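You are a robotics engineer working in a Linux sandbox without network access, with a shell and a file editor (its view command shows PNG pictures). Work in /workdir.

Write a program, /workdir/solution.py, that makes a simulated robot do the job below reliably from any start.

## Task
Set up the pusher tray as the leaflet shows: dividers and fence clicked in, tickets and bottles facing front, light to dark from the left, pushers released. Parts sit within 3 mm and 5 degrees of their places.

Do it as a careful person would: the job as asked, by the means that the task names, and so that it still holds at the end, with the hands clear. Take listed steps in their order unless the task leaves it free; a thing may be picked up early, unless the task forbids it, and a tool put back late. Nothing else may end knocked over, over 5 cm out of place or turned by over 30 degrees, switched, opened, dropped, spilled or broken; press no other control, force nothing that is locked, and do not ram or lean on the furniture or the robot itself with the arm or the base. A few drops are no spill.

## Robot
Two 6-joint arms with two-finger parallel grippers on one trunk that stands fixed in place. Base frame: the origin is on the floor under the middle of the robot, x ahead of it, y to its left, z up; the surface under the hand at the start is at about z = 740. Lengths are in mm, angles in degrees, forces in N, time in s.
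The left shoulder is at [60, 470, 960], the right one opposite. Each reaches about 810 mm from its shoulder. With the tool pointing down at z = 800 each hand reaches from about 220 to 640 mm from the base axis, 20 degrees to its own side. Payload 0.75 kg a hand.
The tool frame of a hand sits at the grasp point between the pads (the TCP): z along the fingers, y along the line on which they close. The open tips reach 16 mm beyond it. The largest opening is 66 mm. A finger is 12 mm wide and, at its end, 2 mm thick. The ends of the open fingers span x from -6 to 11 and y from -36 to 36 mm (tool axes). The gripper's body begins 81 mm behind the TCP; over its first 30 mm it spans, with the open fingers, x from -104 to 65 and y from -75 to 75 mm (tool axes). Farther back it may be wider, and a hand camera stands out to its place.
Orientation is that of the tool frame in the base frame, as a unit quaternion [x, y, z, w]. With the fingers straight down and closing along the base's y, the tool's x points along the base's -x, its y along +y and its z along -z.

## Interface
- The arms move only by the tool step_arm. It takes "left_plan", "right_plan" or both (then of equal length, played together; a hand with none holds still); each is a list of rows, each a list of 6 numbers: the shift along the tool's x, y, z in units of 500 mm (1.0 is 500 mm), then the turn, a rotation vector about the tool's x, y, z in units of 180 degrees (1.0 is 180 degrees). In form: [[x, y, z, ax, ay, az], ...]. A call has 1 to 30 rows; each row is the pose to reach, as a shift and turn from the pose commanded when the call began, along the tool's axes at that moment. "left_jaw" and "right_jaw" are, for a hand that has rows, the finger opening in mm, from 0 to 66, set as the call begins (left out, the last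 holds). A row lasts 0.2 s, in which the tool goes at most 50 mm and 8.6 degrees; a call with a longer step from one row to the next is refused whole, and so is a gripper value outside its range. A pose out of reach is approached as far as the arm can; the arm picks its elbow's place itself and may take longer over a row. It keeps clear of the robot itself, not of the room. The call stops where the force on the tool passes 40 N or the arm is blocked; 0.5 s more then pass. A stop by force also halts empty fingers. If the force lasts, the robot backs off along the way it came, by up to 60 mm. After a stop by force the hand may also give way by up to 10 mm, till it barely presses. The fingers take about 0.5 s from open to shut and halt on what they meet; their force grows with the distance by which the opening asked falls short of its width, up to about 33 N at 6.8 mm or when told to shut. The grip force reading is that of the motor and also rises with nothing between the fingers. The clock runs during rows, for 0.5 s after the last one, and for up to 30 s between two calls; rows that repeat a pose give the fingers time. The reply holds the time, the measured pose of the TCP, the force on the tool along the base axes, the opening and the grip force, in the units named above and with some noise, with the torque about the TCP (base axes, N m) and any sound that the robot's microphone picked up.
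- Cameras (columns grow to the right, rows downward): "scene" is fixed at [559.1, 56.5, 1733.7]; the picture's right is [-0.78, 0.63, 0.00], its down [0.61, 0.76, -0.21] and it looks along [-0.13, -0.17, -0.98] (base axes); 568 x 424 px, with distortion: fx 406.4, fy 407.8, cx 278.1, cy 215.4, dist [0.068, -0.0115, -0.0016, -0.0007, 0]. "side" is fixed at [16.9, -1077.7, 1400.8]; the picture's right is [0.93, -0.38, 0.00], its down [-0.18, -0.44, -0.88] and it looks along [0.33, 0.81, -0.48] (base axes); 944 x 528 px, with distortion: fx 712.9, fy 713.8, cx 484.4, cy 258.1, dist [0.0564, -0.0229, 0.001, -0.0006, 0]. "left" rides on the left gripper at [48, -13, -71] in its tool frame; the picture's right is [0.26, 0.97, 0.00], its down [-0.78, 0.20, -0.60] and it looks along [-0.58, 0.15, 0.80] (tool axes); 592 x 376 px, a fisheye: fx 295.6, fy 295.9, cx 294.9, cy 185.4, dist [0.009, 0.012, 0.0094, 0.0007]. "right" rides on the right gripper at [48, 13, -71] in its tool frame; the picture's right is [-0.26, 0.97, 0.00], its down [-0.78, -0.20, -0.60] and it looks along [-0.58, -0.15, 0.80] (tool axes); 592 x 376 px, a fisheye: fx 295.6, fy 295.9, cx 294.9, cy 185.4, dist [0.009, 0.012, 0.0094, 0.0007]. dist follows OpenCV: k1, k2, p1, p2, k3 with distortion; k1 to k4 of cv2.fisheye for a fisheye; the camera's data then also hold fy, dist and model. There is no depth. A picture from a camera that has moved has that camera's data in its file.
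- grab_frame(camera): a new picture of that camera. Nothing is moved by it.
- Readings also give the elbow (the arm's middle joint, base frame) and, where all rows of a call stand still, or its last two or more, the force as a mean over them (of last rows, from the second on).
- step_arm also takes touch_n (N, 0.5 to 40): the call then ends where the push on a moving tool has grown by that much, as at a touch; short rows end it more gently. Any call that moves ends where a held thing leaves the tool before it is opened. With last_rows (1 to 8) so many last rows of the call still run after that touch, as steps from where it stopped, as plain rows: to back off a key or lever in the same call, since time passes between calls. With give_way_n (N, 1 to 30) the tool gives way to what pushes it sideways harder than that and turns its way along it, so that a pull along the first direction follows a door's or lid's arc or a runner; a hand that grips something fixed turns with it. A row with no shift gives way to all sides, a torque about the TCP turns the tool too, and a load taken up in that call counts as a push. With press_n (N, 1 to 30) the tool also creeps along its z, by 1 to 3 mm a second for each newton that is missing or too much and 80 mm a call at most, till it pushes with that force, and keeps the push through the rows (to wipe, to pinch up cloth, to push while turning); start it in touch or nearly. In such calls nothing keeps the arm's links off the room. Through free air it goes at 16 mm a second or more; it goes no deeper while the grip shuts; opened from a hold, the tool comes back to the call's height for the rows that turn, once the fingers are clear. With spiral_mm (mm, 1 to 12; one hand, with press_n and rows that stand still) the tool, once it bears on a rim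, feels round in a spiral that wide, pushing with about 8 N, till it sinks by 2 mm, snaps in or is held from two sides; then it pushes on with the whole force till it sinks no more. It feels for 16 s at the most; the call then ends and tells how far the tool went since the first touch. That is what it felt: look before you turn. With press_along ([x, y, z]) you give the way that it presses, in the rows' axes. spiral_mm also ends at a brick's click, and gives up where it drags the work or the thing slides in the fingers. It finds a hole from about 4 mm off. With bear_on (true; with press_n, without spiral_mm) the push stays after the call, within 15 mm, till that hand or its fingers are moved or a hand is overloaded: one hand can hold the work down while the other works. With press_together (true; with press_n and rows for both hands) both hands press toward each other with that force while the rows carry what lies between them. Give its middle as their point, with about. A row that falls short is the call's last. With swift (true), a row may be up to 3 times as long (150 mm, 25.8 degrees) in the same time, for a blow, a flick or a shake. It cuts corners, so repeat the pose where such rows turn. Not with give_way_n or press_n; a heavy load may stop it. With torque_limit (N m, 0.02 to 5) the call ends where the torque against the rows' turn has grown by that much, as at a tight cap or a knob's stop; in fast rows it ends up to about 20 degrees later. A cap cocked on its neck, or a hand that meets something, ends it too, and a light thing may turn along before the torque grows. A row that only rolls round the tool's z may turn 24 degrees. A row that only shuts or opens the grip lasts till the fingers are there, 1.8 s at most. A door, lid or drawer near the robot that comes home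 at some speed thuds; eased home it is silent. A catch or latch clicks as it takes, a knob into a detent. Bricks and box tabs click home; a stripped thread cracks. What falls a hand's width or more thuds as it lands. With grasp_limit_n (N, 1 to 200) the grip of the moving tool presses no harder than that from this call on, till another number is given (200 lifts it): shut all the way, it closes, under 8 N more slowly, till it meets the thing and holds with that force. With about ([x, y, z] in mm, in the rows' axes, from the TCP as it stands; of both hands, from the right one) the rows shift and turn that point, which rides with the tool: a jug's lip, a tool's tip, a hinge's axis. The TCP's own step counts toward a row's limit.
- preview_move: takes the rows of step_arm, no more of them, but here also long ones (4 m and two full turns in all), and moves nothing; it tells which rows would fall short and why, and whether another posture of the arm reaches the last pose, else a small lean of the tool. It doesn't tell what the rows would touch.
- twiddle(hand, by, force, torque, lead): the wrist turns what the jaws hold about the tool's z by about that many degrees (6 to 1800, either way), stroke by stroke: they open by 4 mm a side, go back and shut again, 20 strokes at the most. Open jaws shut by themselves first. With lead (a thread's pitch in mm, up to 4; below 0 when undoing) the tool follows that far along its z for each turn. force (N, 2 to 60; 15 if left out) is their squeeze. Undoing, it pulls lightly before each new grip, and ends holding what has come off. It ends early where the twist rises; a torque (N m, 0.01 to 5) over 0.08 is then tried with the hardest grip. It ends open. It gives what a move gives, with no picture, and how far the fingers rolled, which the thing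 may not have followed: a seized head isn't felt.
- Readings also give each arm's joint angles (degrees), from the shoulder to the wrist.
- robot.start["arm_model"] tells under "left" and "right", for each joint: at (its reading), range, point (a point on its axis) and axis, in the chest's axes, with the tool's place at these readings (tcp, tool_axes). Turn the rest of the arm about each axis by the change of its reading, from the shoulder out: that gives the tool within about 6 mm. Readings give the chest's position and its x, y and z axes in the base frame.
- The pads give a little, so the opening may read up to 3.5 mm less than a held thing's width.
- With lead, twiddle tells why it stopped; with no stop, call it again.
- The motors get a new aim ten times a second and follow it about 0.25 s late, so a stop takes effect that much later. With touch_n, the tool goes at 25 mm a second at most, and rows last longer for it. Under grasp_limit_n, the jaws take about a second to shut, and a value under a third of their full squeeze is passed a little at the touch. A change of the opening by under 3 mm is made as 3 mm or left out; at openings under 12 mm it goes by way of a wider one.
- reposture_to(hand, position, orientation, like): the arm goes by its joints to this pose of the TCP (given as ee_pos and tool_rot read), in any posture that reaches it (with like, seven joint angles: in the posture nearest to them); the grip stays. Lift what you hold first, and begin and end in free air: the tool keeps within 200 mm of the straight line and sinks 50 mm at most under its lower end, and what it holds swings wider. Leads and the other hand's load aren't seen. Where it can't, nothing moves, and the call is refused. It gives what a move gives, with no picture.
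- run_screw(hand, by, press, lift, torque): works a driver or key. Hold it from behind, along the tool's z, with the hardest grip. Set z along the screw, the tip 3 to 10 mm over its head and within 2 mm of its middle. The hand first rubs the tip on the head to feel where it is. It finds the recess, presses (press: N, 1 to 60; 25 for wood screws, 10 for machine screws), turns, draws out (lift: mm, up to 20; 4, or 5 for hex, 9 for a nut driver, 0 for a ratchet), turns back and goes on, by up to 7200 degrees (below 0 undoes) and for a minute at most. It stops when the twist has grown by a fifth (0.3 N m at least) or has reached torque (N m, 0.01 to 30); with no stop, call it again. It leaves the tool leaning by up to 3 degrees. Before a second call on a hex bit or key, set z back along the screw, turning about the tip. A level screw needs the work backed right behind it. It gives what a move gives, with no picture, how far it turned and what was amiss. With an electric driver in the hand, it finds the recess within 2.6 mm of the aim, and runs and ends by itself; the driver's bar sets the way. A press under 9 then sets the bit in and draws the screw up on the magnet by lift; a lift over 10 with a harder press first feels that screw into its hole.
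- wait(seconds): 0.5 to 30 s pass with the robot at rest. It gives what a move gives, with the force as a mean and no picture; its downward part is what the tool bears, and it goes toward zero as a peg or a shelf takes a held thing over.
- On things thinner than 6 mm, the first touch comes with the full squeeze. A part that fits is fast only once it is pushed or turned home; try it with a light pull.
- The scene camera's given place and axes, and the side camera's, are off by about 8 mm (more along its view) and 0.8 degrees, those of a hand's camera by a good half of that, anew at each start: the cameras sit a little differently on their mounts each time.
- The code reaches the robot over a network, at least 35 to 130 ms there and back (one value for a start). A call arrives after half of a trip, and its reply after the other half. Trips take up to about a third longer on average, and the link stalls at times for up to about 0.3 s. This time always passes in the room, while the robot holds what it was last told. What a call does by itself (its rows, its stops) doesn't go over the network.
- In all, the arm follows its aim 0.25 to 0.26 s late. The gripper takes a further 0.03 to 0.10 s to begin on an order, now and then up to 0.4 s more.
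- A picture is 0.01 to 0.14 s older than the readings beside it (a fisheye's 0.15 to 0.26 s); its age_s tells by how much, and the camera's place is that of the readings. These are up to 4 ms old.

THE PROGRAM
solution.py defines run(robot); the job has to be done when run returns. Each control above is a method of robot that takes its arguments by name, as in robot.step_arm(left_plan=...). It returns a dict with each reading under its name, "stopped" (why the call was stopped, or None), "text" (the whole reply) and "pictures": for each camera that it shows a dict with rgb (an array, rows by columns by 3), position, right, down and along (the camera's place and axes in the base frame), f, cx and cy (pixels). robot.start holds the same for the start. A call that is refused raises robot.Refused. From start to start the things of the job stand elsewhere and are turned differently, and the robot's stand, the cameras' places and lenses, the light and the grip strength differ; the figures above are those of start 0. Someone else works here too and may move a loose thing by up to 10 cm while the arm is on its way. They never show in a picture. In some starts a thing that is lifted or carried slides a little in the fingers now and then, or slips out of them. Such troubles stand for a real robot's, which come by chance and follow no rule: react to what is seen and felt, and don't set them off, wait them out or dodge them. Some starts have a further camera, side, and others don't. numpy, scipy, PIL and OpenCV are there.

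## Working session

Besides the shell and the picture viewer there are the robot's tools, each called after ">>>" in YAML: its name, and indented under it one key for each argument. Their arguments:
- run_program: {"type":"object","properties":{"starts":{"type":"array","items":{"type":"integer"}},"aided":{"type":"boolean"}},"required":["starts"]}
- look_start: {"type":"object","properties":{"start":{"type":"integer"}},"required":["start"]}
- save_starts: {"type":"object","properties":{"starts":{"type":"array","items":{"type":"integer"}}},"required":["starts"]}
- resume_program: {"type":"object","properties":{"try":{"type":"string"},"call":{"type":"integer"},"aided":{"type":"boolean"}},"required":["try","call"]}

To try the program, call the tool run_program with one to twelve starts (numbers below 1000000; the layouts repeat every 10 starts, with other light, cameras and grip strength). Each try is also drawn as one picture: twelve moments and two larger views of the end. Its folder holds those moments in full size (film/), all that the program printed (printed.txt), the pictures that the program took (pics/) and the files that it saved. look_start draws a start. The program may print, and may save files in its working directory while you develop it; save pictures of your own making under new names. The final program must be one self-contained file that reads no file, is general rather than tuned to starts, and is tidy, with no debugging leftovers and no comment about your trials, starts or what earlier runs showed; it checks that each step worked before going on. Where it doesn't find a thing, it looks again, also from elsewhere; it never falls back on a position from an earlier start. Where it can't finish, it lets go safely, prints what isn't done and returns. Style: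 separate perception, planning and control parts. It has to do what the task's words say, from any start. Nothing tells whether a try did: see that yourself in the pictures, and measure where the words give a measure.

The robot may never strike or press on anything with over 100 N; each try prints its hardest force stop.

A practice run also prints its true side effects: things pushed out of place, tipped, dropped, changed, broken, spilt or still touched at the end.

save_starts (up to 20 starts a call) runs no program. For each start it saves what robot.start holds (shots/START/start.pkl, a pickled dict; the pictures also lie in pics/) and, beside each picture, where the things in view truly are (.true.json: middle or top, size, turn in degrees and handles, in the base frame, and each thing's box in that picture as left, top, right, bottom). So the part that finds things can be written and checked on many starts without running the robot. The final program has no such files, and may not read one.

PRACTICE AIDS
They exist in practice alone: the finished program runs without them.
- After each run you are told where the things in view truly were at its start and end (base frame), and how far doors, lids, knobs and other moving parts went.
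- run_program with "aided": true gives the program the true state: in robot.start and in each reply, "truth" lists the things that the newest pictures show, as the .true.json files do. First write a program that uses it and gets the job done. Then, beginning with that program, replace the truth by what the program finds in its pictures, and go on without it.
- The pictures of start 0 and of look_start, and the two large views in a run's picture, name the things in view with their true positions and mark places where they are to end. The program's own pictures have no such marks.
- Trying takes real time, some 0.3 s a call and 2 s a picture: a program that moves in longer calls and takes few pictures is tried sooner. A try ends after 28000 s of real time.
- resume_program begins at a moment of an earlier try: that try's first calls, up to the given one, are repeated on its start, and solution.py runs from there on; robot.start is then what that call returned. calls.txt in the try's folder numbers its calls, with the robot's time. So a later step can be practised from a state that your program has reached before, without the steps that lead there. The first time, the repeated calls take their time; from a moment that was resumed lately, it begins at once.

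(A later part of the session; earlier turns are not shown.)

```bash
cd /workdir && wc -l src/*.py && cat src/a_geometry.py src/b_kin.py src/c_view.py
```

```text
  106 src/a_geometry.py
   64 src/b_kin.py
  315 src/c_view.py
   46 src/d_fingers.py
  192 src/e_things.py
  114 src/f_scene.py
  265 src/g_plan.py
  180 src/h_hand.py
  258 src/i_job.py
 1540 total
import copy
import itertools

import cv2
import numpy as np
from scipy.spatial.transform import Rotation


# ======================================================================================
# Geometry: poses are 4 x 4 matrices, lengths are in mm and angles in degrees
# ======================================================================================

def turn(vector):
    """Rotation matrix of a rotation vector."""
    return cv2.Rodrigues(np.radians(np.asarray(vector, float)))[0]


def turn_vector(matrix):
    return Rotation.from_matrix(matrix[:3, :3]).as_rotvec(degrees=True)


def pose(position=(0, 0, 0), rotation=None):
    matrix = np.eye(4)
    matrix[:3, 3] = position
    if rotation is not None:
        matrix[:3, :3] = rotation
    return matrix


def shift(x=0.0, y=0.0, z=0.0):
    return pose((x, y, z))


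def spin(x=0.0, y=0.0, z=0.0):
    return pose(rotation=turn((x, y, z)))


def nudge(six):
    """Pose of a shift and a rotation vector."""
    return pose(six[:3], turn(six[3:6]))


def as_six(matrix):
    return np.r_[matrix[:3, 3], turn_vector(matrix)]


def inverse(matrix):
    return pose(-matrix[:3, :3].T @ matrix[:3, 3], matrix[:3, :3].T)


def carry(matrix, points):
    return np.asarray(points, float) @ matrix[:3, :3].T + matrix[:3, 3]


def flat_pose(x, y, z, yaw):
    return pose((x, y, z), turn((0, 0, yaw)))


def yaw_of(matrix):
    return np.degrees(np.arctan2(matrix[1, 0], matrix[0, 0]))


def wrap(angle, period=360.0):
    return (angle + period / 2) % period - period / 2


def unit(vectors):
    return vectors / (np.linalg.norm(vectors, axis=-1, keepdims=True) + 1e-12)


def norm(vector):
    return float(np.linalg.norm(vector))


def jacobian(function, x, step=1e-3):
    """Value and forward-difference derivative of a vector function."""
    value = function(x)
    columns = [(function(x + step * e) - value) / step for e in np.eye(len(x))]
    return value, np.stack(columns, axis=-1)


def box_corners(low, high):
    return np.array(list(itertools.product(*zip(low, high))), float)


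def hull_points(corners, spacing=6.0):
    """Points along the lines between all corners of a convex body, thinned out to about the given spacing."""
    corners = np.asarray(corners, float)
    points = np.concatenate([corners] + [np.linspace(a, b, 2 + int(2 * norm(b - a) / spacing))
                                         for a, b in itertools.combinations(corners, 2)])
    first = np.unique(np.round(points / spacing), axis=0, return_index=True)[1]
    return points[np.union1d(first, np.arange(len(corners)))]


def between(first, last, part):
    """The pose at a part of the way from one pose to another."""
    rotation = first[:3, :3] @ turn(part * turn_vector(inverse(first) @ last))
    return pose(first[:3, 3] + part * (last[:3, 3] - first[:3, 3]), rotation)


FINGERS_DOWN = pose(rotation=np.diag([-1.0, 1.0, -1.0]))


def pointing(x, y, z, heading=0.0, pitch=0.0):
    """Pose of a tool whose fingers point down and, by the pitch, ahead along the heading."""
    return shift(x, y, z) @ spin(z=heading) @ spin(y=-pitch) @ FINGERS_DOWN


class Linkage:
    """Kinematics of one arm, built from the robot's own description of it."""

    def __init__(self, model, chest):
        moving = [i for i, (low, high) in enumerate(model["range"]) if high > low]
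        self.moving = moving
        self.home = np.array(model["at"])[moving]
        self.limits = np.array(model["range"])[moving]
        self.points = carry(chest, np.array(model["point"])[moving])
        self.axes = unit(np.array(model["axis"])[moving] @ chest[:3, :3].T)
        left, _, right = np.linalg.svd(np.array(model["tool_axes"]).T)
        self.home_tool = chest @ pose(model["tcp"], left @ right)
        self.shoulder = self.points[1]
        self.wrist_back = norm(self.home_tool[:3, 3] - self.points[4])

    def with_errors(self, errors):
        """The same arm with joint offsets (6), longer links (2), a displaced tool (6) and base (6)."""
        other = copy.deepcopy(self)
        other.home = self.home - errors[0:6]
        for length, first, last, carried in ((errors[6], 1, 2, 2), (errors[7], 2, 4, 3)):
            growth = length * unit(self.points[last] - self.points[first])
            other.points[carried:] += growth
            other.home_tool[:3, 3] += growth
        base = pose(self.shoulder) @ nudge(errors[14:20]) @ pose(-self.shoulder)
        other.points, other.axes = carry(base, other.points), self.axes @ base[:3, :3].T
        other.home_tool = base @ other.home_tool @ nudge(errors[8:14])
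        return other

    def chain(self, angles):
        """Tool pose, and a point on the axis of each joint with the axis's direction."""
        moved = np.eye(4)
        points, axes = np.empty((6, 3)), np.empty((6, 3))
        for i in range(6):
            points[i] = carry(moved, self.points[i])
            axes[i] = moved[:3, :3] @ self.axes[i]
            rotation = turn(self.axes[i] * (angles[i] - self.home[i]))
            moved = moved @ pose(self.points[i] - rotation @ self.points[i], rotation)
        return moved @ self.home_tool, points, axes

    def forward(self, angles):
        return self.chain(angles)[0]

    def rates(self, angles):
        """Tool pose, and the tool's shift and turn (base axes) for a degree of each joint."""
        tool, points, axes = self.chain(angles)
        return tool, np.vstack([np.radians(np.cross(axes, tool[:3, 3] - points)).T, axes.T])

    def solve(self, goal, angles):
        """Joint angles near the given ones that reach the goal, or None."""
        angles = np.array(angles, float)
        for _ in range(40):
            tool, rates = self.rates(angles)
            miss = np.r_[goal[:3, 3] - tool[:3, 3], turn_vector(goal[:3, :3] @ tool[:3, :3].T)]
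            if np.abs(miss).max() < 2e-3:
                return angles
            step = np.linalg.solve(rates.T @ rates + 1e-4 * np.eye(6), rates.T @ miss)
            angles += step / max(1.0, np.abs(step).max() / 20)
        return None

    def stretch(self, tool):
        """Distance from the shoulder to the wrist."""
        return norm(tool[:3, 3] - self.wrist_back * tool[:3, 2] - self.shoulder)


# ======================================================================================
# Perception: cameras and fitting of edge models
# ======================================================================================

BLOOM = 0.25    # pixels by which bright areas spill over their edges


class View:
    """One picture with its lens model; `blocked` marks the pixels that the fingers and their load hide."""

    def __init__(self, picture):
        self.rgb = np.ascontiguousarray(picture["rgb"][..., :3], np.uint8)
        self.size = np.array(self.rgb.shape[1::-1])
        self.focal = np.array([picture["f"], picture.get("fy", picture["f"])])
        self.centre = np.array([picture["cx"], picture["cy"]])
        self.dist = np.r_[picture.get("dist", []), np.zeros(5)][:5]
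        self.fisheye = picture.get("model") == "fisheye"
        left, _, right = np.linalg.svd(np.c_[picture["right"], picture["down"], picture["along"]])
        self.stated = pose(picture["position"], left @ right)
        self.pose = self.stated
        self.blocked = np.zeros(self.rgb.shape[:2], np.uint8)
        self.smooth = cv2.GaussianBlur(self.rgb.astype(np.float32), (0, 0), 0.7)
        red, green, blue = self.smooth.transpose(2, 0, 1)
        self.images = {"grey": (red + green + blue) / 3, "pale": red.copy(), "warm": red - blue, "red": red - green,
                       "warm or pale": np.dstack([red - blue, 0.4 * red])}

    def project(self, points):
        """Pixels of points given in the camera's frame."""
        k = self.dist
        if self.fisheye:
            radius = np.hypot(points[..., 0], points[..., 1]) + 1e-9
            angle = np.arctan2(radius, points[..., 2])
            a2 = np.minimum(angle * angle, 2.5)
            bent = angle * (1 + a2 * (k[0] + a2 * (k[1] + a2 * (k[2] + a2 * k[3]))))
            return points[..., :2] * (bent / radius)[..., None] * self.focal + self.centre
        depth = np.maximum(points[..., 2], 1.0)
        x, y = points[..., 0] / depth, points[..., 1] / depth
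        r2 = np.minimum(x * x + y * y, 2.0)
        gain = 1 + r2 * (k[0] + r2 * (k[1] + r2 * k[4]))
        bent = np.stack([x * gain + 2 * k[2] * x * y + k[3] * (r2 + 2 * x * x),
                         y * gain + k[2] * (r2 + 2 * y * y) + 2 * k[3] * x * y], axis=-1)
        return bent * self.focal + self.centre

    def rays(self, pixels):
        """Directions in the room along which the given pixels look."""
        wanted = (np.asarray(pixels, float) - self.centre) / self.focal
        flat = wanted.copy()
        for _ in range(10):
            radius = np.linalg.norm(flat, axis=-1, keepdims=True) + 1e-9
            if self.fisheye:
                rays = np.concatenate([flat * np.sin(radius) / radius, np.cos(radius)], axis=-1)
            else:
                rays = unit(np.concatenate([flat, np.ones_like(radius)], axis=-1))
            flat += wanted - (self.project(1000 * rays) - self.centre) / self.focal
        return rays @ self.pose[:3, :3].T

    def on_level(self, pixels, height):
        """Points at a given height that the pixels show."""
        rays = self.rays(pixels)
        return self.pose[:3, 3] + rays * (height - self.pose[2, 3]) / np.minimum(rays[..., 2:], -1e-3)

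    def pixels(self, points, frame=None):
        """Pixels of points given in the room, or in a frame that stands in the room."""
        to_camera = inverse(self.pose) if frame is None else inverse(self.pose) @ frame
        return self.project(carry(to_camera, points))

    def cover(self, bodies, margin=3):
        """The pixels of convex bodies, given by their corners in the camera's frame, with a margin."""
        mask = np.zeros(self.rgb.shape[:2], np.uint8)
        parts = np.linspace(0, 1, 17)[:, None]
        for corners in bodies:
            middle = unit(unit(corners).mean(axis=0))
            across = np.linalg.svd(middle[None])[2][1:]
            flat = (corners @ across.T / np.maximum(corners @ middle, 1.0)[:, None]).astype(np.float32)
            ring = corners[cv2.convexHull(flat, returnPoints=False)[:, 0]]
            outline = np.concatenate([a + parts * (b - a) for a, b in zip(ring, np.roll(ring, -1, axis=0))])
            cv2.fillPoly(mask, [np.round(self.project(outline)).astype(np.int32)], 1)
        return cv2.dilate(mask, cv2.getStructuringElement(cv2.MORPH_ELLIPSE, (2 * margin + 1,) * 2))

    def hide(self, boxes):
        """Mark what lies behind boxes (frame, low corner, high corner) as blocked."""
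        self.blocked = self.blocked | self.cover([carry(inverse(self.pose) @ frame, box_corners(low, high))
                                                  for frame, low, high in boxes], 5)

    def shows(self, pixels, border=3):
        """Which pixels lie in the picture and are not blocked."""
        inside = ((pixels > border) & (pixels < self.size - 1 - border)).all(axis=-1)
        index = np.clip(np.round(pixels), 0, self.size - 1).astype(int)
        return inside & (self.blocked[index[..., 1], index[..., 0]] == 0)


def sample(image, pixels):
    """Bilinear values of an image at an array of pixels."""
    flat = np.asarray(pixels, np.float32).reshape(-1, 2)
    width = 4096
    padded = np.zeros((-(-max(len(flat), 1) // width) * width, 2), np.float32)
    padded[:len(flat)] = flat
    values = cv2.remap(image, padded.reshape(-1, width, 2), None, cv2.INTER_LINEAR,
                       borderMode=cv2.BORDER_REPLICATE)
    values = values.reshape((-1,) + image.shape[2:])[:len(flat)]
    return values.reshape(pixels.shape[:-1] + image.shape[2:])


class Edges:
    """Points along the straight edges of a thing, in the thing's own frame, as one kind of image shows them.

    An edge is (start, end, bright, faces): `bright` points to its brighter side, and `faces` holds
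    the normal of a face that has to be in view, and optionally of one that has to be turned away.
    `boxes` are parts of the thing that can hide the edges.
    """

    def __init__(self, image, edges, spacing=4.0, boxes=()):
        self.image, self.listed = image, edges
        self.boxes = [(np.eye(4), np.array(low, float), np.array(high, float)) for low, high in boxes]
        rows = []
        for start, end, bright, faces in edges:
            start, end = np.array(start, float), np.array(end, float)
            count = max(1, int(round(norm(end - start) / spacing)))
            seen, unseen = (list(faces) + [(0, 0, 0)] * 2)[:2]
            for part in (np.arange(count) + 0.5) / count:
                rows.append(np.r_[start + part * (end - start), unit(end - start), bright, seen, unseen])
        self.rows = np.array(rows)

    points = property(lambda self: self.rows[:, 0:3])
    along = property(lambda self: self.rows[:, 3:6])
    bright = property(lambda self: self.rows[:, 6:9])

    def facing(self, eye):
        """Which points show as an edge from the given place."""
        sight = unit(eye - self.points)
        seen, unseen = self.rows[:, 9:12], self.rows[:, 12:15]
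        toward, away = (sight * seen).sum(axis=1), (sight * unseen).sum(axis=1)
        return np.where(unseen.any(axis=1), (toward > 0) & (away < 0), (toward > 0.04) | ~seen.any(axis=1))


def box_outline(low, high, sign=1.0, skip=()):
    """The edges that can form the outline of a box; sign 1 for a box darker than what lies behind."""
    corners = np.array([low, high], float)
    edges = []
    for axis in range(3):
        a, b = (axis + 1) % 3, (axis + 2) % 3
        for i in (0, 1):
            for j in (0, 1):
                start, first, second = corners[0].copy(), np.zeros(3), np.zeros(3)
                start[a], start[b] = corners[i, a], corners[j, b]
                end = start.copy()
                end[axis] = corners[1, axis]
                first[a], second[b] = 2 * i - 1, 2 * j - 1
                for seen, unseen in ((first, second), (second, first)):
                    if not any((seen == s).all() or (unseen == s).all() for s in np.array(skip).reshape(-1, 3)):
                        edges.append((start, end, sign * (first + second), (seen, unseen)))
    return edges


def top_outline(low, high, height):
    """The edges of a level rectangle that is brighter than what lies round it."""
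    (x0, y0), (x1, y1) = low, high
    ring = np.array([(x0, y0, height), (x1, y0, height), (x1, y1, height), (x0, y1, height)], float)
    return [(a, b, unit(np.cross((0, 0, 1), b - a)), [(0, 0, 1)]) for a, b in zip(ring, np.roll(ring, -1, axis=0))]


def cylinder_outline(radius, bottom, top, sides=20):
    """The edges that can form the outline of a dark upright cylinder."""
    def outward(angle):
        return turn((0, 0, angle))[:, 0]

    edges, up, half = [], np.array([0.0, 0.0, 1.0]), 180.0 / sides
    for angle in np.arange(sides) * 2 * half:
        out = outward(angle)
        middle, aside = radius * out, np.cross(up, out)
        for sense in (1, -1):
            edges.append((middle + (bottom + 2) * up, middle + (top - 2) * up, out,
                          [outward(angle + sense * half), outward(angle - sense * half)]))
        edges.append((middle + top * up - aside, middle + top * up + aside, out + up, [up, out]))
        edges.append((middle + bottom * up - aside, middle + bottom * up + aside, out - up, [out]))
    return edges


def hidden_by(boxes, eye, points):
    """Which points lie behind one of the boxes (frame, low corner, high corner)."""
    hidden = np.zeros(len(points), bool)
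    for frame, low, high in boxes:
        back = inverse(frame)
        origin = carry(back, eye)
        way = carry(back, points) - origin
        way[np.abs(way) < 1e-9] = 1e-9
        first, second = (low - origin) / way, (high - origin) / way
        enter, leave = np.minimum(first, second).max(axis=1), np.maximum(first, second).min(axis=1)
        hidden |= (enter < leave) & (leave > 0) & (enter < 1 - 4 / np.linalg.norm(way, axis=1))
    return hidden


def edge_pixels(view, edges, placed, boxes=()):
    """Indices, pixels and bright-side normals of the edge points in view; `placed` maps to the camera."""
    eye = inverse(placed)[:3, 3]
    pixels = view.project(carry(placed, edges.points))
    index = np.flatnonzero(edges.facing(eye) & view.shows(pixels))
    index = index[~hidden_by(edges.boxes + list(boxes), eye, edges.points[index])]
    pixels, points = pixels[index], edges.points[index]
    along = view.project(carry(placed, points + 0.1 * edges.along[index])) - pixels
    normals = unit(along[:, ::-1] * [-1, 1])
    aside = view.project(carry(placed, points + 0.1 * edges.bright[index])) - pixels
    return index, pixels, normals * np.sign((aside * normals).sum(axis=1))[:, None]


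def find_steps(image, pixels, normals, reach):
    """Offset along each normal to the best rise of any of the image's layers within reach, and its steepness."""
    offsets = np.arange(-reach - 0.5, reach + 0.6, 0.5)
    profile = sample(image, pixels[:, None] + normals[:, None] * offsets[None, :, None])
    slope = np.atleast_3d(profile[:, 2:] - profile[:, :-2]).max(axis=2)
    peaks = (slope[:, 1:-1] >= slope[:, :-2]) & (slope[:, 1:-1] >= slope[:, 2:])
    liking = np.sqrt(np.maximum(slope[:, 1:-1], 0)) * peaks * (1 - 0.4 * (offsets[2:-2] / reach) ** 2)
    best, row = liking.argmax(axis=1) + 1, np.arange(len(pixels))
    before, top, after = slope[row, best - 1], slope[row, best], slope[row, best + 1]
    between = np.clip(0.5 * (before - after) / np.minimum(before - 2 * top + after, -1e-6), -1, 1)
    return offsets[best + 1] + 0.5 * between + BLOOM, np.where(liking.max(axis=1) > 0, top, 0.0)


class Fit:
    """Result of an edge fit: parameters, what the picture tells of them, and the share of points found."""

    def __init__(self, x, information, found, looked_for):
        self.x, self.information, self.found, self.looked_for = x, information, found, looked_for
        self.share = found / max(looked_for, 1)


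def fit_edges(parts, spread, x=None, reaches=(12, 8, 5, 3, 2, 2), least_step=4.0):
    """Fit parameters so that edge models lie on the edges in pictures.

    A part is (view, edges, place, boxes); place(x) maps the edges' frame to the camera's.
    `spread` holds the standard deviations of the parameters about zero, or their covariance.
    """
    spread = np.asarray(spread, float)
    prior = np.linalg.inv(spread) if spread.ndim == 2 else np.diag(spread ** -2.0)
    x = np.zeros(len(prior)) if x is None else np.array(x, float)
    information, found, looked_for = 0 * prior, 0, 0
    for reach in reaches:
        matches, looked_for = [], 0
        for view, edges, place, boxes in parts:
            index, pixels, normals = edge_pixels(view, edges, place(x), boxes)
            looked_for += len(index)
            if len(index):
                offset, steepness = find_steps(view.images[edges.image], pixels, normals, reach)
                good = steepness > least_step
                matches.append((view, place, edges.points[index[good]], normals[good],
                                (pixels + normals * offset[:, None])[good]))
        if sum(len(match[2]) for match in matches) < 6:
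            return Fit(x, 0 * prior, 0, looked_for)

        def misses(values):
            return np.concatenate([((view.project(carry(place(values), points)) - targets) * normals).sum(axis=1)
                                   for view, place, points, normals, targets in matches])

        miss, slopes = jacobian(misses, x)
        noise = 0.5 + 0.25 * reach
        step = np.zeros(len(x))
        for _ in range(4):
            weight = 1 / (1 + ((miss + slopes @ step) / (0.2 * reach)) ** 2) ** 2 / noise ** 2
            information = slopes.T @ (slopes * weight[:, None])
            step = -np.linalg.solve(information + prior, slopes.T @ (miss * weight) + prior @ x)
        x = x + step
        found = int((np.abs(miss + slopes @ step) < 0.8).sum())
    return Fit(x, information, found, looked_for)


def soft_slopes(view, image, blur):
    """Direction of the slope of an image at each pixel, faded where the slope is weak or hidden."""
    soft = cv2.GaussianBlur(np.atleast_3d(view.images[image])[..., 0], (0, 0), blur)
    slopes = np.dstack([cv2.Sobel(soft, cv2.CV_32F, 1, 0), cv2.Sobel(soft, cv2.CV_32F, 0, 1)]) / 8
    slopes /= np.linalg.norm(slopes, axis=2, keepdims=True) + 6.0 / blur
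    slopes[view.blocked > 0] = 0
    return slopes


def sweep(view, shape, frame, half, yaws, step, blur):
    """How well a picture supports a thing at each place of a grid in a frame's x-y plane, for each yaw.

    Gives the grid's coordinates, the summed support and the number of edge points in view.
    """
    xs, ys = (np.arange(-int(size / step), int(size / step) + 1) * step for size in half)
    pad = int(shape.radius / step) + 2
    wide = np.stack(np.meshgrid(*(np.arange(-pad, len(v) + pad) * step + v[0] for v in (xs, ys)), indexing="ij"), -1)
    to_camera = inverse(view.pose) @ frame
    eye = inverse(to_camera)[:3, 3]
    support, count = np.zeros((2, len(yaws), len(xs), len(ys)), np.float32)
    for edges in shape.layers:
        slopes = soft_slopes(view, edges.image, blur)
        rows = Edges(edges.image, edges.listed, shape.coarse).rows
        for level in np.unique(np.round(rows[:, 2])):
            points = np.dstack([wide, np.full(wide.shape[:2], level)])
            pixels = view.project(carry(to_camera, points))
            slope = sample(slopes, pixels)
            # The image's slope as a direction in the frame, square to the line of sight.
            rise = np.stack([((view.project(carry(to_camera, points + axis)) - pixels) * slope).sum(axis=-1)
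                             for axis in np.eye(3)], axis=-1)
            rise = (unit(rise) * np.linalg.norm(slope, axis=-1, keepdims=True)).astype(np.float32)
            sight = unit(eye - points).astype(np.float32)
            twist, shown = np.cross(sight, rise), view.shows(pixels)
            for k, yaw in enumerate(yaws):
                chosen = rows[np.round(rows[:, 2]) == level, :15].reshape(-1, 5, 3) @ turn((0, 0, yaw)).T
                for point, along, bright, seen, unseen in chosen.astype(np.float32):
                    i, j = pad + np.round(point[:2] / step).astype(int)
                    window = np.s_[i:i + len(xs), j:j + len(ys)]
                    valid = shown[window] & (np.abs(sight[window] @ along) < 0.97)
                    if seen.any():
                        valid &= sight[window] @ seen > 0.04
                    if unseen.any():
                        valid &= sight[window] @ unseen < -0.02
                    agreement = (twist[window] @ along) * np.sign(sight[window] @ np.cross(bright, along))
                    agreement /= np.sqrt(np.maximum(1 - (sight[window] @ along) ** 2, 0.05))
                    support[k] += valid * agreement * np.abs(agreement)
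                    count[k] += valid
    return xs, ys, support, count
```

```bash
cd /workdir && cat src/d_fingers.py src/e_things.py
```

```text
# One finger in the tool's frame; y counts outward from the face of its tip.
FINGER_TIP_NEAR, FINGER_TIP_FAR = (7.6, 0.05, 16.4), (-2.1, -0.1, 16.0)
FINGER_BACK = ((7.26, 1.79, 17.07), (17.4, 22.8, -31.6))
FINGER_FRONT = ((-2.1, -0.1, 16.0), (-24.17, 6.17, -45.16))
FINGER_HULLS = (
    [(7.6, 0, 16.5), (-2.1, 0, 16.2), (7.3, 1.8, 17.1), (-2.1, 1.8, 16.5), (19.5, 27.2, -42), (17, 5.5, -42),
     (-28.5, 7.3, -57), (-28.5, 20, -57), (-5, 26, -42)],
    [(19, 5.5, -40), (19, 25.5, -40), (24, 5.5, -44), (24, 25.5, -44), (25, 6, -51), (25, 25.5, -51), (23, 7, -57),
     (23, 26, -57), (16, 7, -62), (16, 27, -62), (-30, 7.5, -62), (-30, 26, -62), (-30, 7.5, -75), (-30, 26, -75)])
# The hand cameras on their mounts, in the tool's frame, before calibration.
MOUNTS = {"left": pose((47.7, -12.6, -70.7), turn((-31.16, -23.98, 72.42))),
          "right": pose((48.3, 12.6, -70.8), turn((-25.68, -33.40, 100.78)))}


def finger_points(points, opening, side):
    return (np.array(points, float) + (0, opening / 2, 0)) * (1, side, 1)


def finger_edges(opening):
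    edges = []
    for side in (1, -1):
        for ends, bright, trim in (((FINGER_TIP_NEAR, FINGER_TIP_FAR), (0, -side, 0), 0.15),
                                   (FINGER_BACK, (1, side, 1), 0.04), (FINGER_FRONT, (0, -side, 0), 0.04)):
            start, end = finger_points(ends, opening, side)
            edges.append((start + trim * (end - start), end - trim * (end - start), bright, ()))
    return Edges("shade", edges, 1.2)


def finger_mask(view, mount, opening):
    """Pixels that the fingers hide."""
    return view.cover([carry(inverse(mount), finger_points(hull, opening, side))
                       for side in (1, -1) for hull in FINGER_HULLS])


def calibrate_mount(hand, shots):
    """True place of a hand's camera in the tool's frame, from pictures of the fingers at known openings."""
    def place(x):
        return inverse(MOUNTS[hand] @ nudge(x))

    for view, _ in shots:
        view.images["shade"] = np.minimum(view.images["grey"], 160)
    parts = [(view, finger_edges(opening), place, ()) for view, opening in shots]
    fit = fit_edges(parts, (3, 3, 6, 0.35, 0.35, 0.35), reaches=(40, 30, 20, 12, 6, 3, 2, 2), least_step=8)
    return MOUNTS[hand] @ nudge(fit.x), fit.share


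# ======================================================================================
# Perception: the shapes of the things
# ======================================================================================

TABLE = 740.0
UP, DOWN = (0, 0, 1), (0, 0, -1)


class Shape:
    """A kind of thing, in a frame at the middle of its underside: its edges and the boxes that it fills.

    The first `clear` boxes are see-through. `coarse` is the spacing of edge points in a search,
    and `slides` tells for some of the six axes by how much a fit can stick wrongly.
    """

    def __init__(self, name, layers, boxes, coarse, slides, clear=0):
        self.name, self.layers, self.coarse, self.clear = name, layers, coarse, clear
        self.slides = [sense * size * np.eye(6)[axis] for axis in slides for size in slides[axis] for sense in (1, -1)]
        self.boxes = [(np.array(low, float), np.array(high, float)) for low, high in boxes]
        self.low = np.min([low for low, _ in self.boxes], axis=0)
        self.high = np.max([high for _, high in self.boxes], axis=0)
        self.radius = max(np.linalg.norm(edges.points[:, :2], axis=1).max() for edges in layers) + 3
        self.skin = np.concatenate([hull_points(box_corners(low, high)) for low, high in self.boxes])

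    def solids(self, frame):
        return [(frame, low, high) for low, high in self.boxes]

    def screens(self, frame):
        return self.solids(frame)[self.clear:]


# The tray's x runs from its front to its back, its y to the left.
TRAY_HALF, TRAY_TOP = (108.8, 91.8), 18.0
LANES = (52.0, 0.0, -52.0)
PUSHER_PARKED, PUSHER_THICK, PUSHER_HALF, PUSHER_TOP = 74.2, 3.0, 14.9, 53.8


def pusher_shape(x=0.0, y=0.0, z=0.0):
    """A pusher's plate and the spring behind it; the frame lies at the foot of the plate's face."""
    at = np.array([x, y, z])
    low, high = at + (0, -PUSHER_HALF, 0), at + (PUSHER_THICK, PUSHER_HALF, PUSHER_TOP)
    boxes = [(low - (1, 1, 0), high + 1), (low - (0, 1, 0), at + (20, PUSHER_HALF + 1, 12))]
    edges = Edges("grey", box_outline(low + (0, 0, 5), high, -1, skip=[DOWN]), 2.0)
    return Shape("pusher", [edges], boxes, 10.0, {0: (4,)})


def tray_shape(parked):
    """The tray, with the pushers of the given lanes drawn back."""
    (length, width), top = TRAY_HALF, TRAY_TOP
    edges = box_outline((-length, -width, 0), (length, width, top))
    edges.append(((-length, 5 - width, top), (-length, width - 5, top), (-1, 0, -1), [(-1, 0, 0)]))
    boxes = []
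    for lane in LANES:
        for side in (1, -1):
            edges.append(((-63.8, lane + 4 * side, top), (71.2, lane + 4 * side, top), (0, -side, 0), [UP]))
        edges += 2 * [((-64.8, lane - 3, top), (-64.8, lane + 3, top), (1, 0, 0), [UP])]
    for lane in parked:
        pusher = pusher_shape(PUSHER_PARKED, lane, top)
        edges += pusher.layers[0].listed
        boxes += pusher.boxes
    return Shape("tray", [Edges("grey", edges, 4.0, boxes)], boxes + [((-length, -width, 0), (length, width, top))],
                 30.0, {0: (12, 24, 36)})


# Dividers, the fence and tickets are flat: their x runs along them.
FOOT_HALF, FOOT_TOP = 4.85, 5.5


def rail_shape(name, length, top, rim_low=None):
    """A clear blade on a white foot; with `rim_low`, it has a red rim from there up."""
    foot = (-length / 2, -FOOT_HALF, 0), (length / 2, FOOT_HALF, FOOT_TOP)
    sides = top_outline(foot[0][:2], foot[1][:2], FOOT_TOP)
    rim = (-length / 2, -1.3, rim_low or top - 1), (length / 2, 1.3, top)
    layers = [Edges("pale", sides[0::2], 5.0, [rim]), Edges("pale", 3 * sides[1::2], 3.0, [rim])]
    if rim_low:
        layers.append(Edges("red", box_outline(*rim, -1), 4.0))
    else:
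        layers.append(Edges("pale", top_outline(rim[0][:2], rim[1][:2], top), 8.0))
    return Shape(name, layers, [((-length / 2, -1.3, 0), rim[1]), foot, rim], 20.0, {0: (7, 14), 1: (3,)}, clear=1)


TICKET_HALF, TICKET_TOP, LABEL_TOP = (20.9, 1.7), 41.0, 27.5
RACK_PLACES = (-70.0, 0.0, 70.0)


def ticket_shape(name, places):
    """Coloured plates in a row, each with a white label on the face that looks along -y."""
    (length, half), outline, labels = TICKET_HALF, [], []
    for x in places:
        outline += box_outline((x - length, -half, LABEL_TOP), (x + length, half, TICKET_TOP), -1, skip=[DOWN])
        labels.append(((x + 3 - length, -half, LABEL_TOP), (x + length - 3, -half, LABEL_TOP), UP, [(0, -1, 0)]))
    boxes = [((x - length, -half, 0), (x + length, half, TICKET_TOP)) for x in places]
    return Shape(name, [Edges("warm or pale", outline, 2.0), Edges("warm", labels, 3.0)], boxes, 12.0,
                 {0: (3,), 1: (2, 4)})


# A bottle's front looks along its -x.
BOTTLE_HALF, BOTTLE_SHOULDER = (12.3, 22.1), 60.5
CAP_RADIUS, CAP_BOTTOM, CAP_TOP = 10.8, 63.0, 92.5


def bottle_shape():
    body = (-BOTTLE_HALF[0], -BOTTLE_HALF[1], 0), (BOTTLE_HALF[0], BOTTLE_HALF[1], BOTTLE_SHOULDER)
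    cap = (-CAP_RADIUS, -CAP_RADIUS, BOTTLE_SHOULDER), (CAP_RADIUS, CAP_RADIUS, CAP_TOP)
    layers = [Edges("warm", box_outline(*body, -1), 3.0, [cap]),
              Edges("pale", cylinder_outline(CAP_RADIUS, CAP_BOTTOM, CAP_TOP), 3.0)]
    return Shape("bottle", layers, [body, cap], 20.0, {0: (4,), 5: (10, 22)})


TRAY, PUSHER, BOTTLE = tray_shape(LANES), pusher_shape(), bottle_shape()
TICKET, RACK = ticket_shape("ticket", [0.0]), ticket_shape("row of tickets", RACK_PLACES)
DIVIDER, FENCE = rail_shape("divider", 160.0, 38.0), rail_shape("fence", 158.0, 48.5, 44.5)


# ======================================================================================
# Perception: finding and measuring things
# ======================================================================================

def locate(views, shape, guess, spread, boxes=(), reach=8, about=None):
    """Fit a thing's pose in the room to pictures.

    `spread` is the doubt of the guess along and about the thing's own axes, or those of the frame `about`.
    """
    pivot = guess if about is None else about
    own = inverse(pivot) @ guess
    boxes = [(inverse(guess) @ frame, low, high) for frame, low, high in boxes]
    parts = [(view, edges, lambda x, placed=inverse(view.pose) @ pivot: placed @ nudge(x) @ own, boxes)
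             for view in views for edges in shape.layers]
    reaches = [value for value in (20, 16, 12, 8, 5, 3) if value <= reach] + [2, 2]
    best = first = fit_edges(parts, spread, None, reaches)
    for slide in shape.slides if about is None else ():
        if best.share < 0.93 and (np.abs(first.x + slide) < 4 * np.array(spread))[slide != 0].all():
            fit = fit_edges(parts, spread, first.x + slide, reaches[-5:])
            best = fit if fit.share > best.share + 0.01 else best
    best.pose = pivot @ nudge(best.x) @ own
    return best


def likely_places(views, shape, frame, half, yaws, most, step=3.0, blur=1.8, taken=()):
    """The best supported poses of a thing about a frame, with their support, best first.

    Its middle keeps clear of the places that are `taken`, given as (shape, pose).
    """
    sweeps = [sweep(view, shape, frame, half, yaws, step, blur) for view in views]
    xs, ys = sweeps[0][:2]
    support, count = (sum(each[i] for each in sweeps) for i in (2, 3))
    score = support / (count + 0.3 * count.max() / len(views) + 1)
    best, turned = score.max(axis=0), score.argmax(axis=0)
    grid = carry(frame, np.stack(np.meshgrid(xs, ys, [0], indexing="ij"), -1)[:, :, 0])

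    def strike_out(other, place):
        best[(np.abs(carry(inverse(place), grid)[..., :2]) < other.high[:2] + 9).all(axis=-1)] = -1

    for other, place in taken:
        strike_out(other, place)
    places = []
    for _ in range(most):
        i, j = np.unravel_index(best.argmax(), best.shape)
        places.append((frame @ flat_pose(xs[i], ys[j], 0, yaws[turned[i, j]]), float(best[i, j])))
        strike_out(shape, places[-1][0])
    return places


ARM_ERROR_SPREAD = np.r_[2, 1.2, 1.2, 3.5, 3.5, 3, 3, 3, 1.2, 1.2, 3, 0.3, 0.3, 0.3, 2, 2, 2, 0.3, 0.3, 0.3]


def calibrate_arms(hands, sightings, tray):
    """Errors of the arms, and the tray's place, from sightings (hand, joint angles, tray in the tool's frame)."""
    count = len(ARM_ERROR_SPREAD)
    spread = np.r_[np.tile(ARM_ERROR_SPREAD, len(hands)), 30, 30, 10]
    noise = np.array([0.7, 0.7, 0.7, 0.25, 0.25, 0.25])

    def unpack(x):
        links = {hand: hand.read_links.with_errors(x[i * count:(i + 1) * count]) for i, hand in enumerate(hands)}
        return links, tray @ flat_pose(x[-3], x[-2], 0, x[-1])

    def misses(x):
        links, place = unpack(x)
        back = inverse(place)
        return np.concatenate([as_six(back @ links[hand].forward(angles) @ seen) / noise
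                               for hand, angles, seen in sightings])

    x = np.zeros(len(spread))
    for stage in range(4):
        miss, slopes = jacobian(misses, x)
        size = np.repeat((miss.reshape(-1, 6) ** 2).mean(axis=1), 6)
        weight = 1 / (1 + size / 4) if stage > 1 else np.ones(len(miss))
        x -= np.linalg.solve(slopes.T @ (slopes * weight[:, None]) + np.diag(spread ** -2.0),
                             slopes.T @ (miss * weight) + x / spread ** 2)
    return unpack(x) + (misses(x).reshape(-1, 6) * noise,)
```

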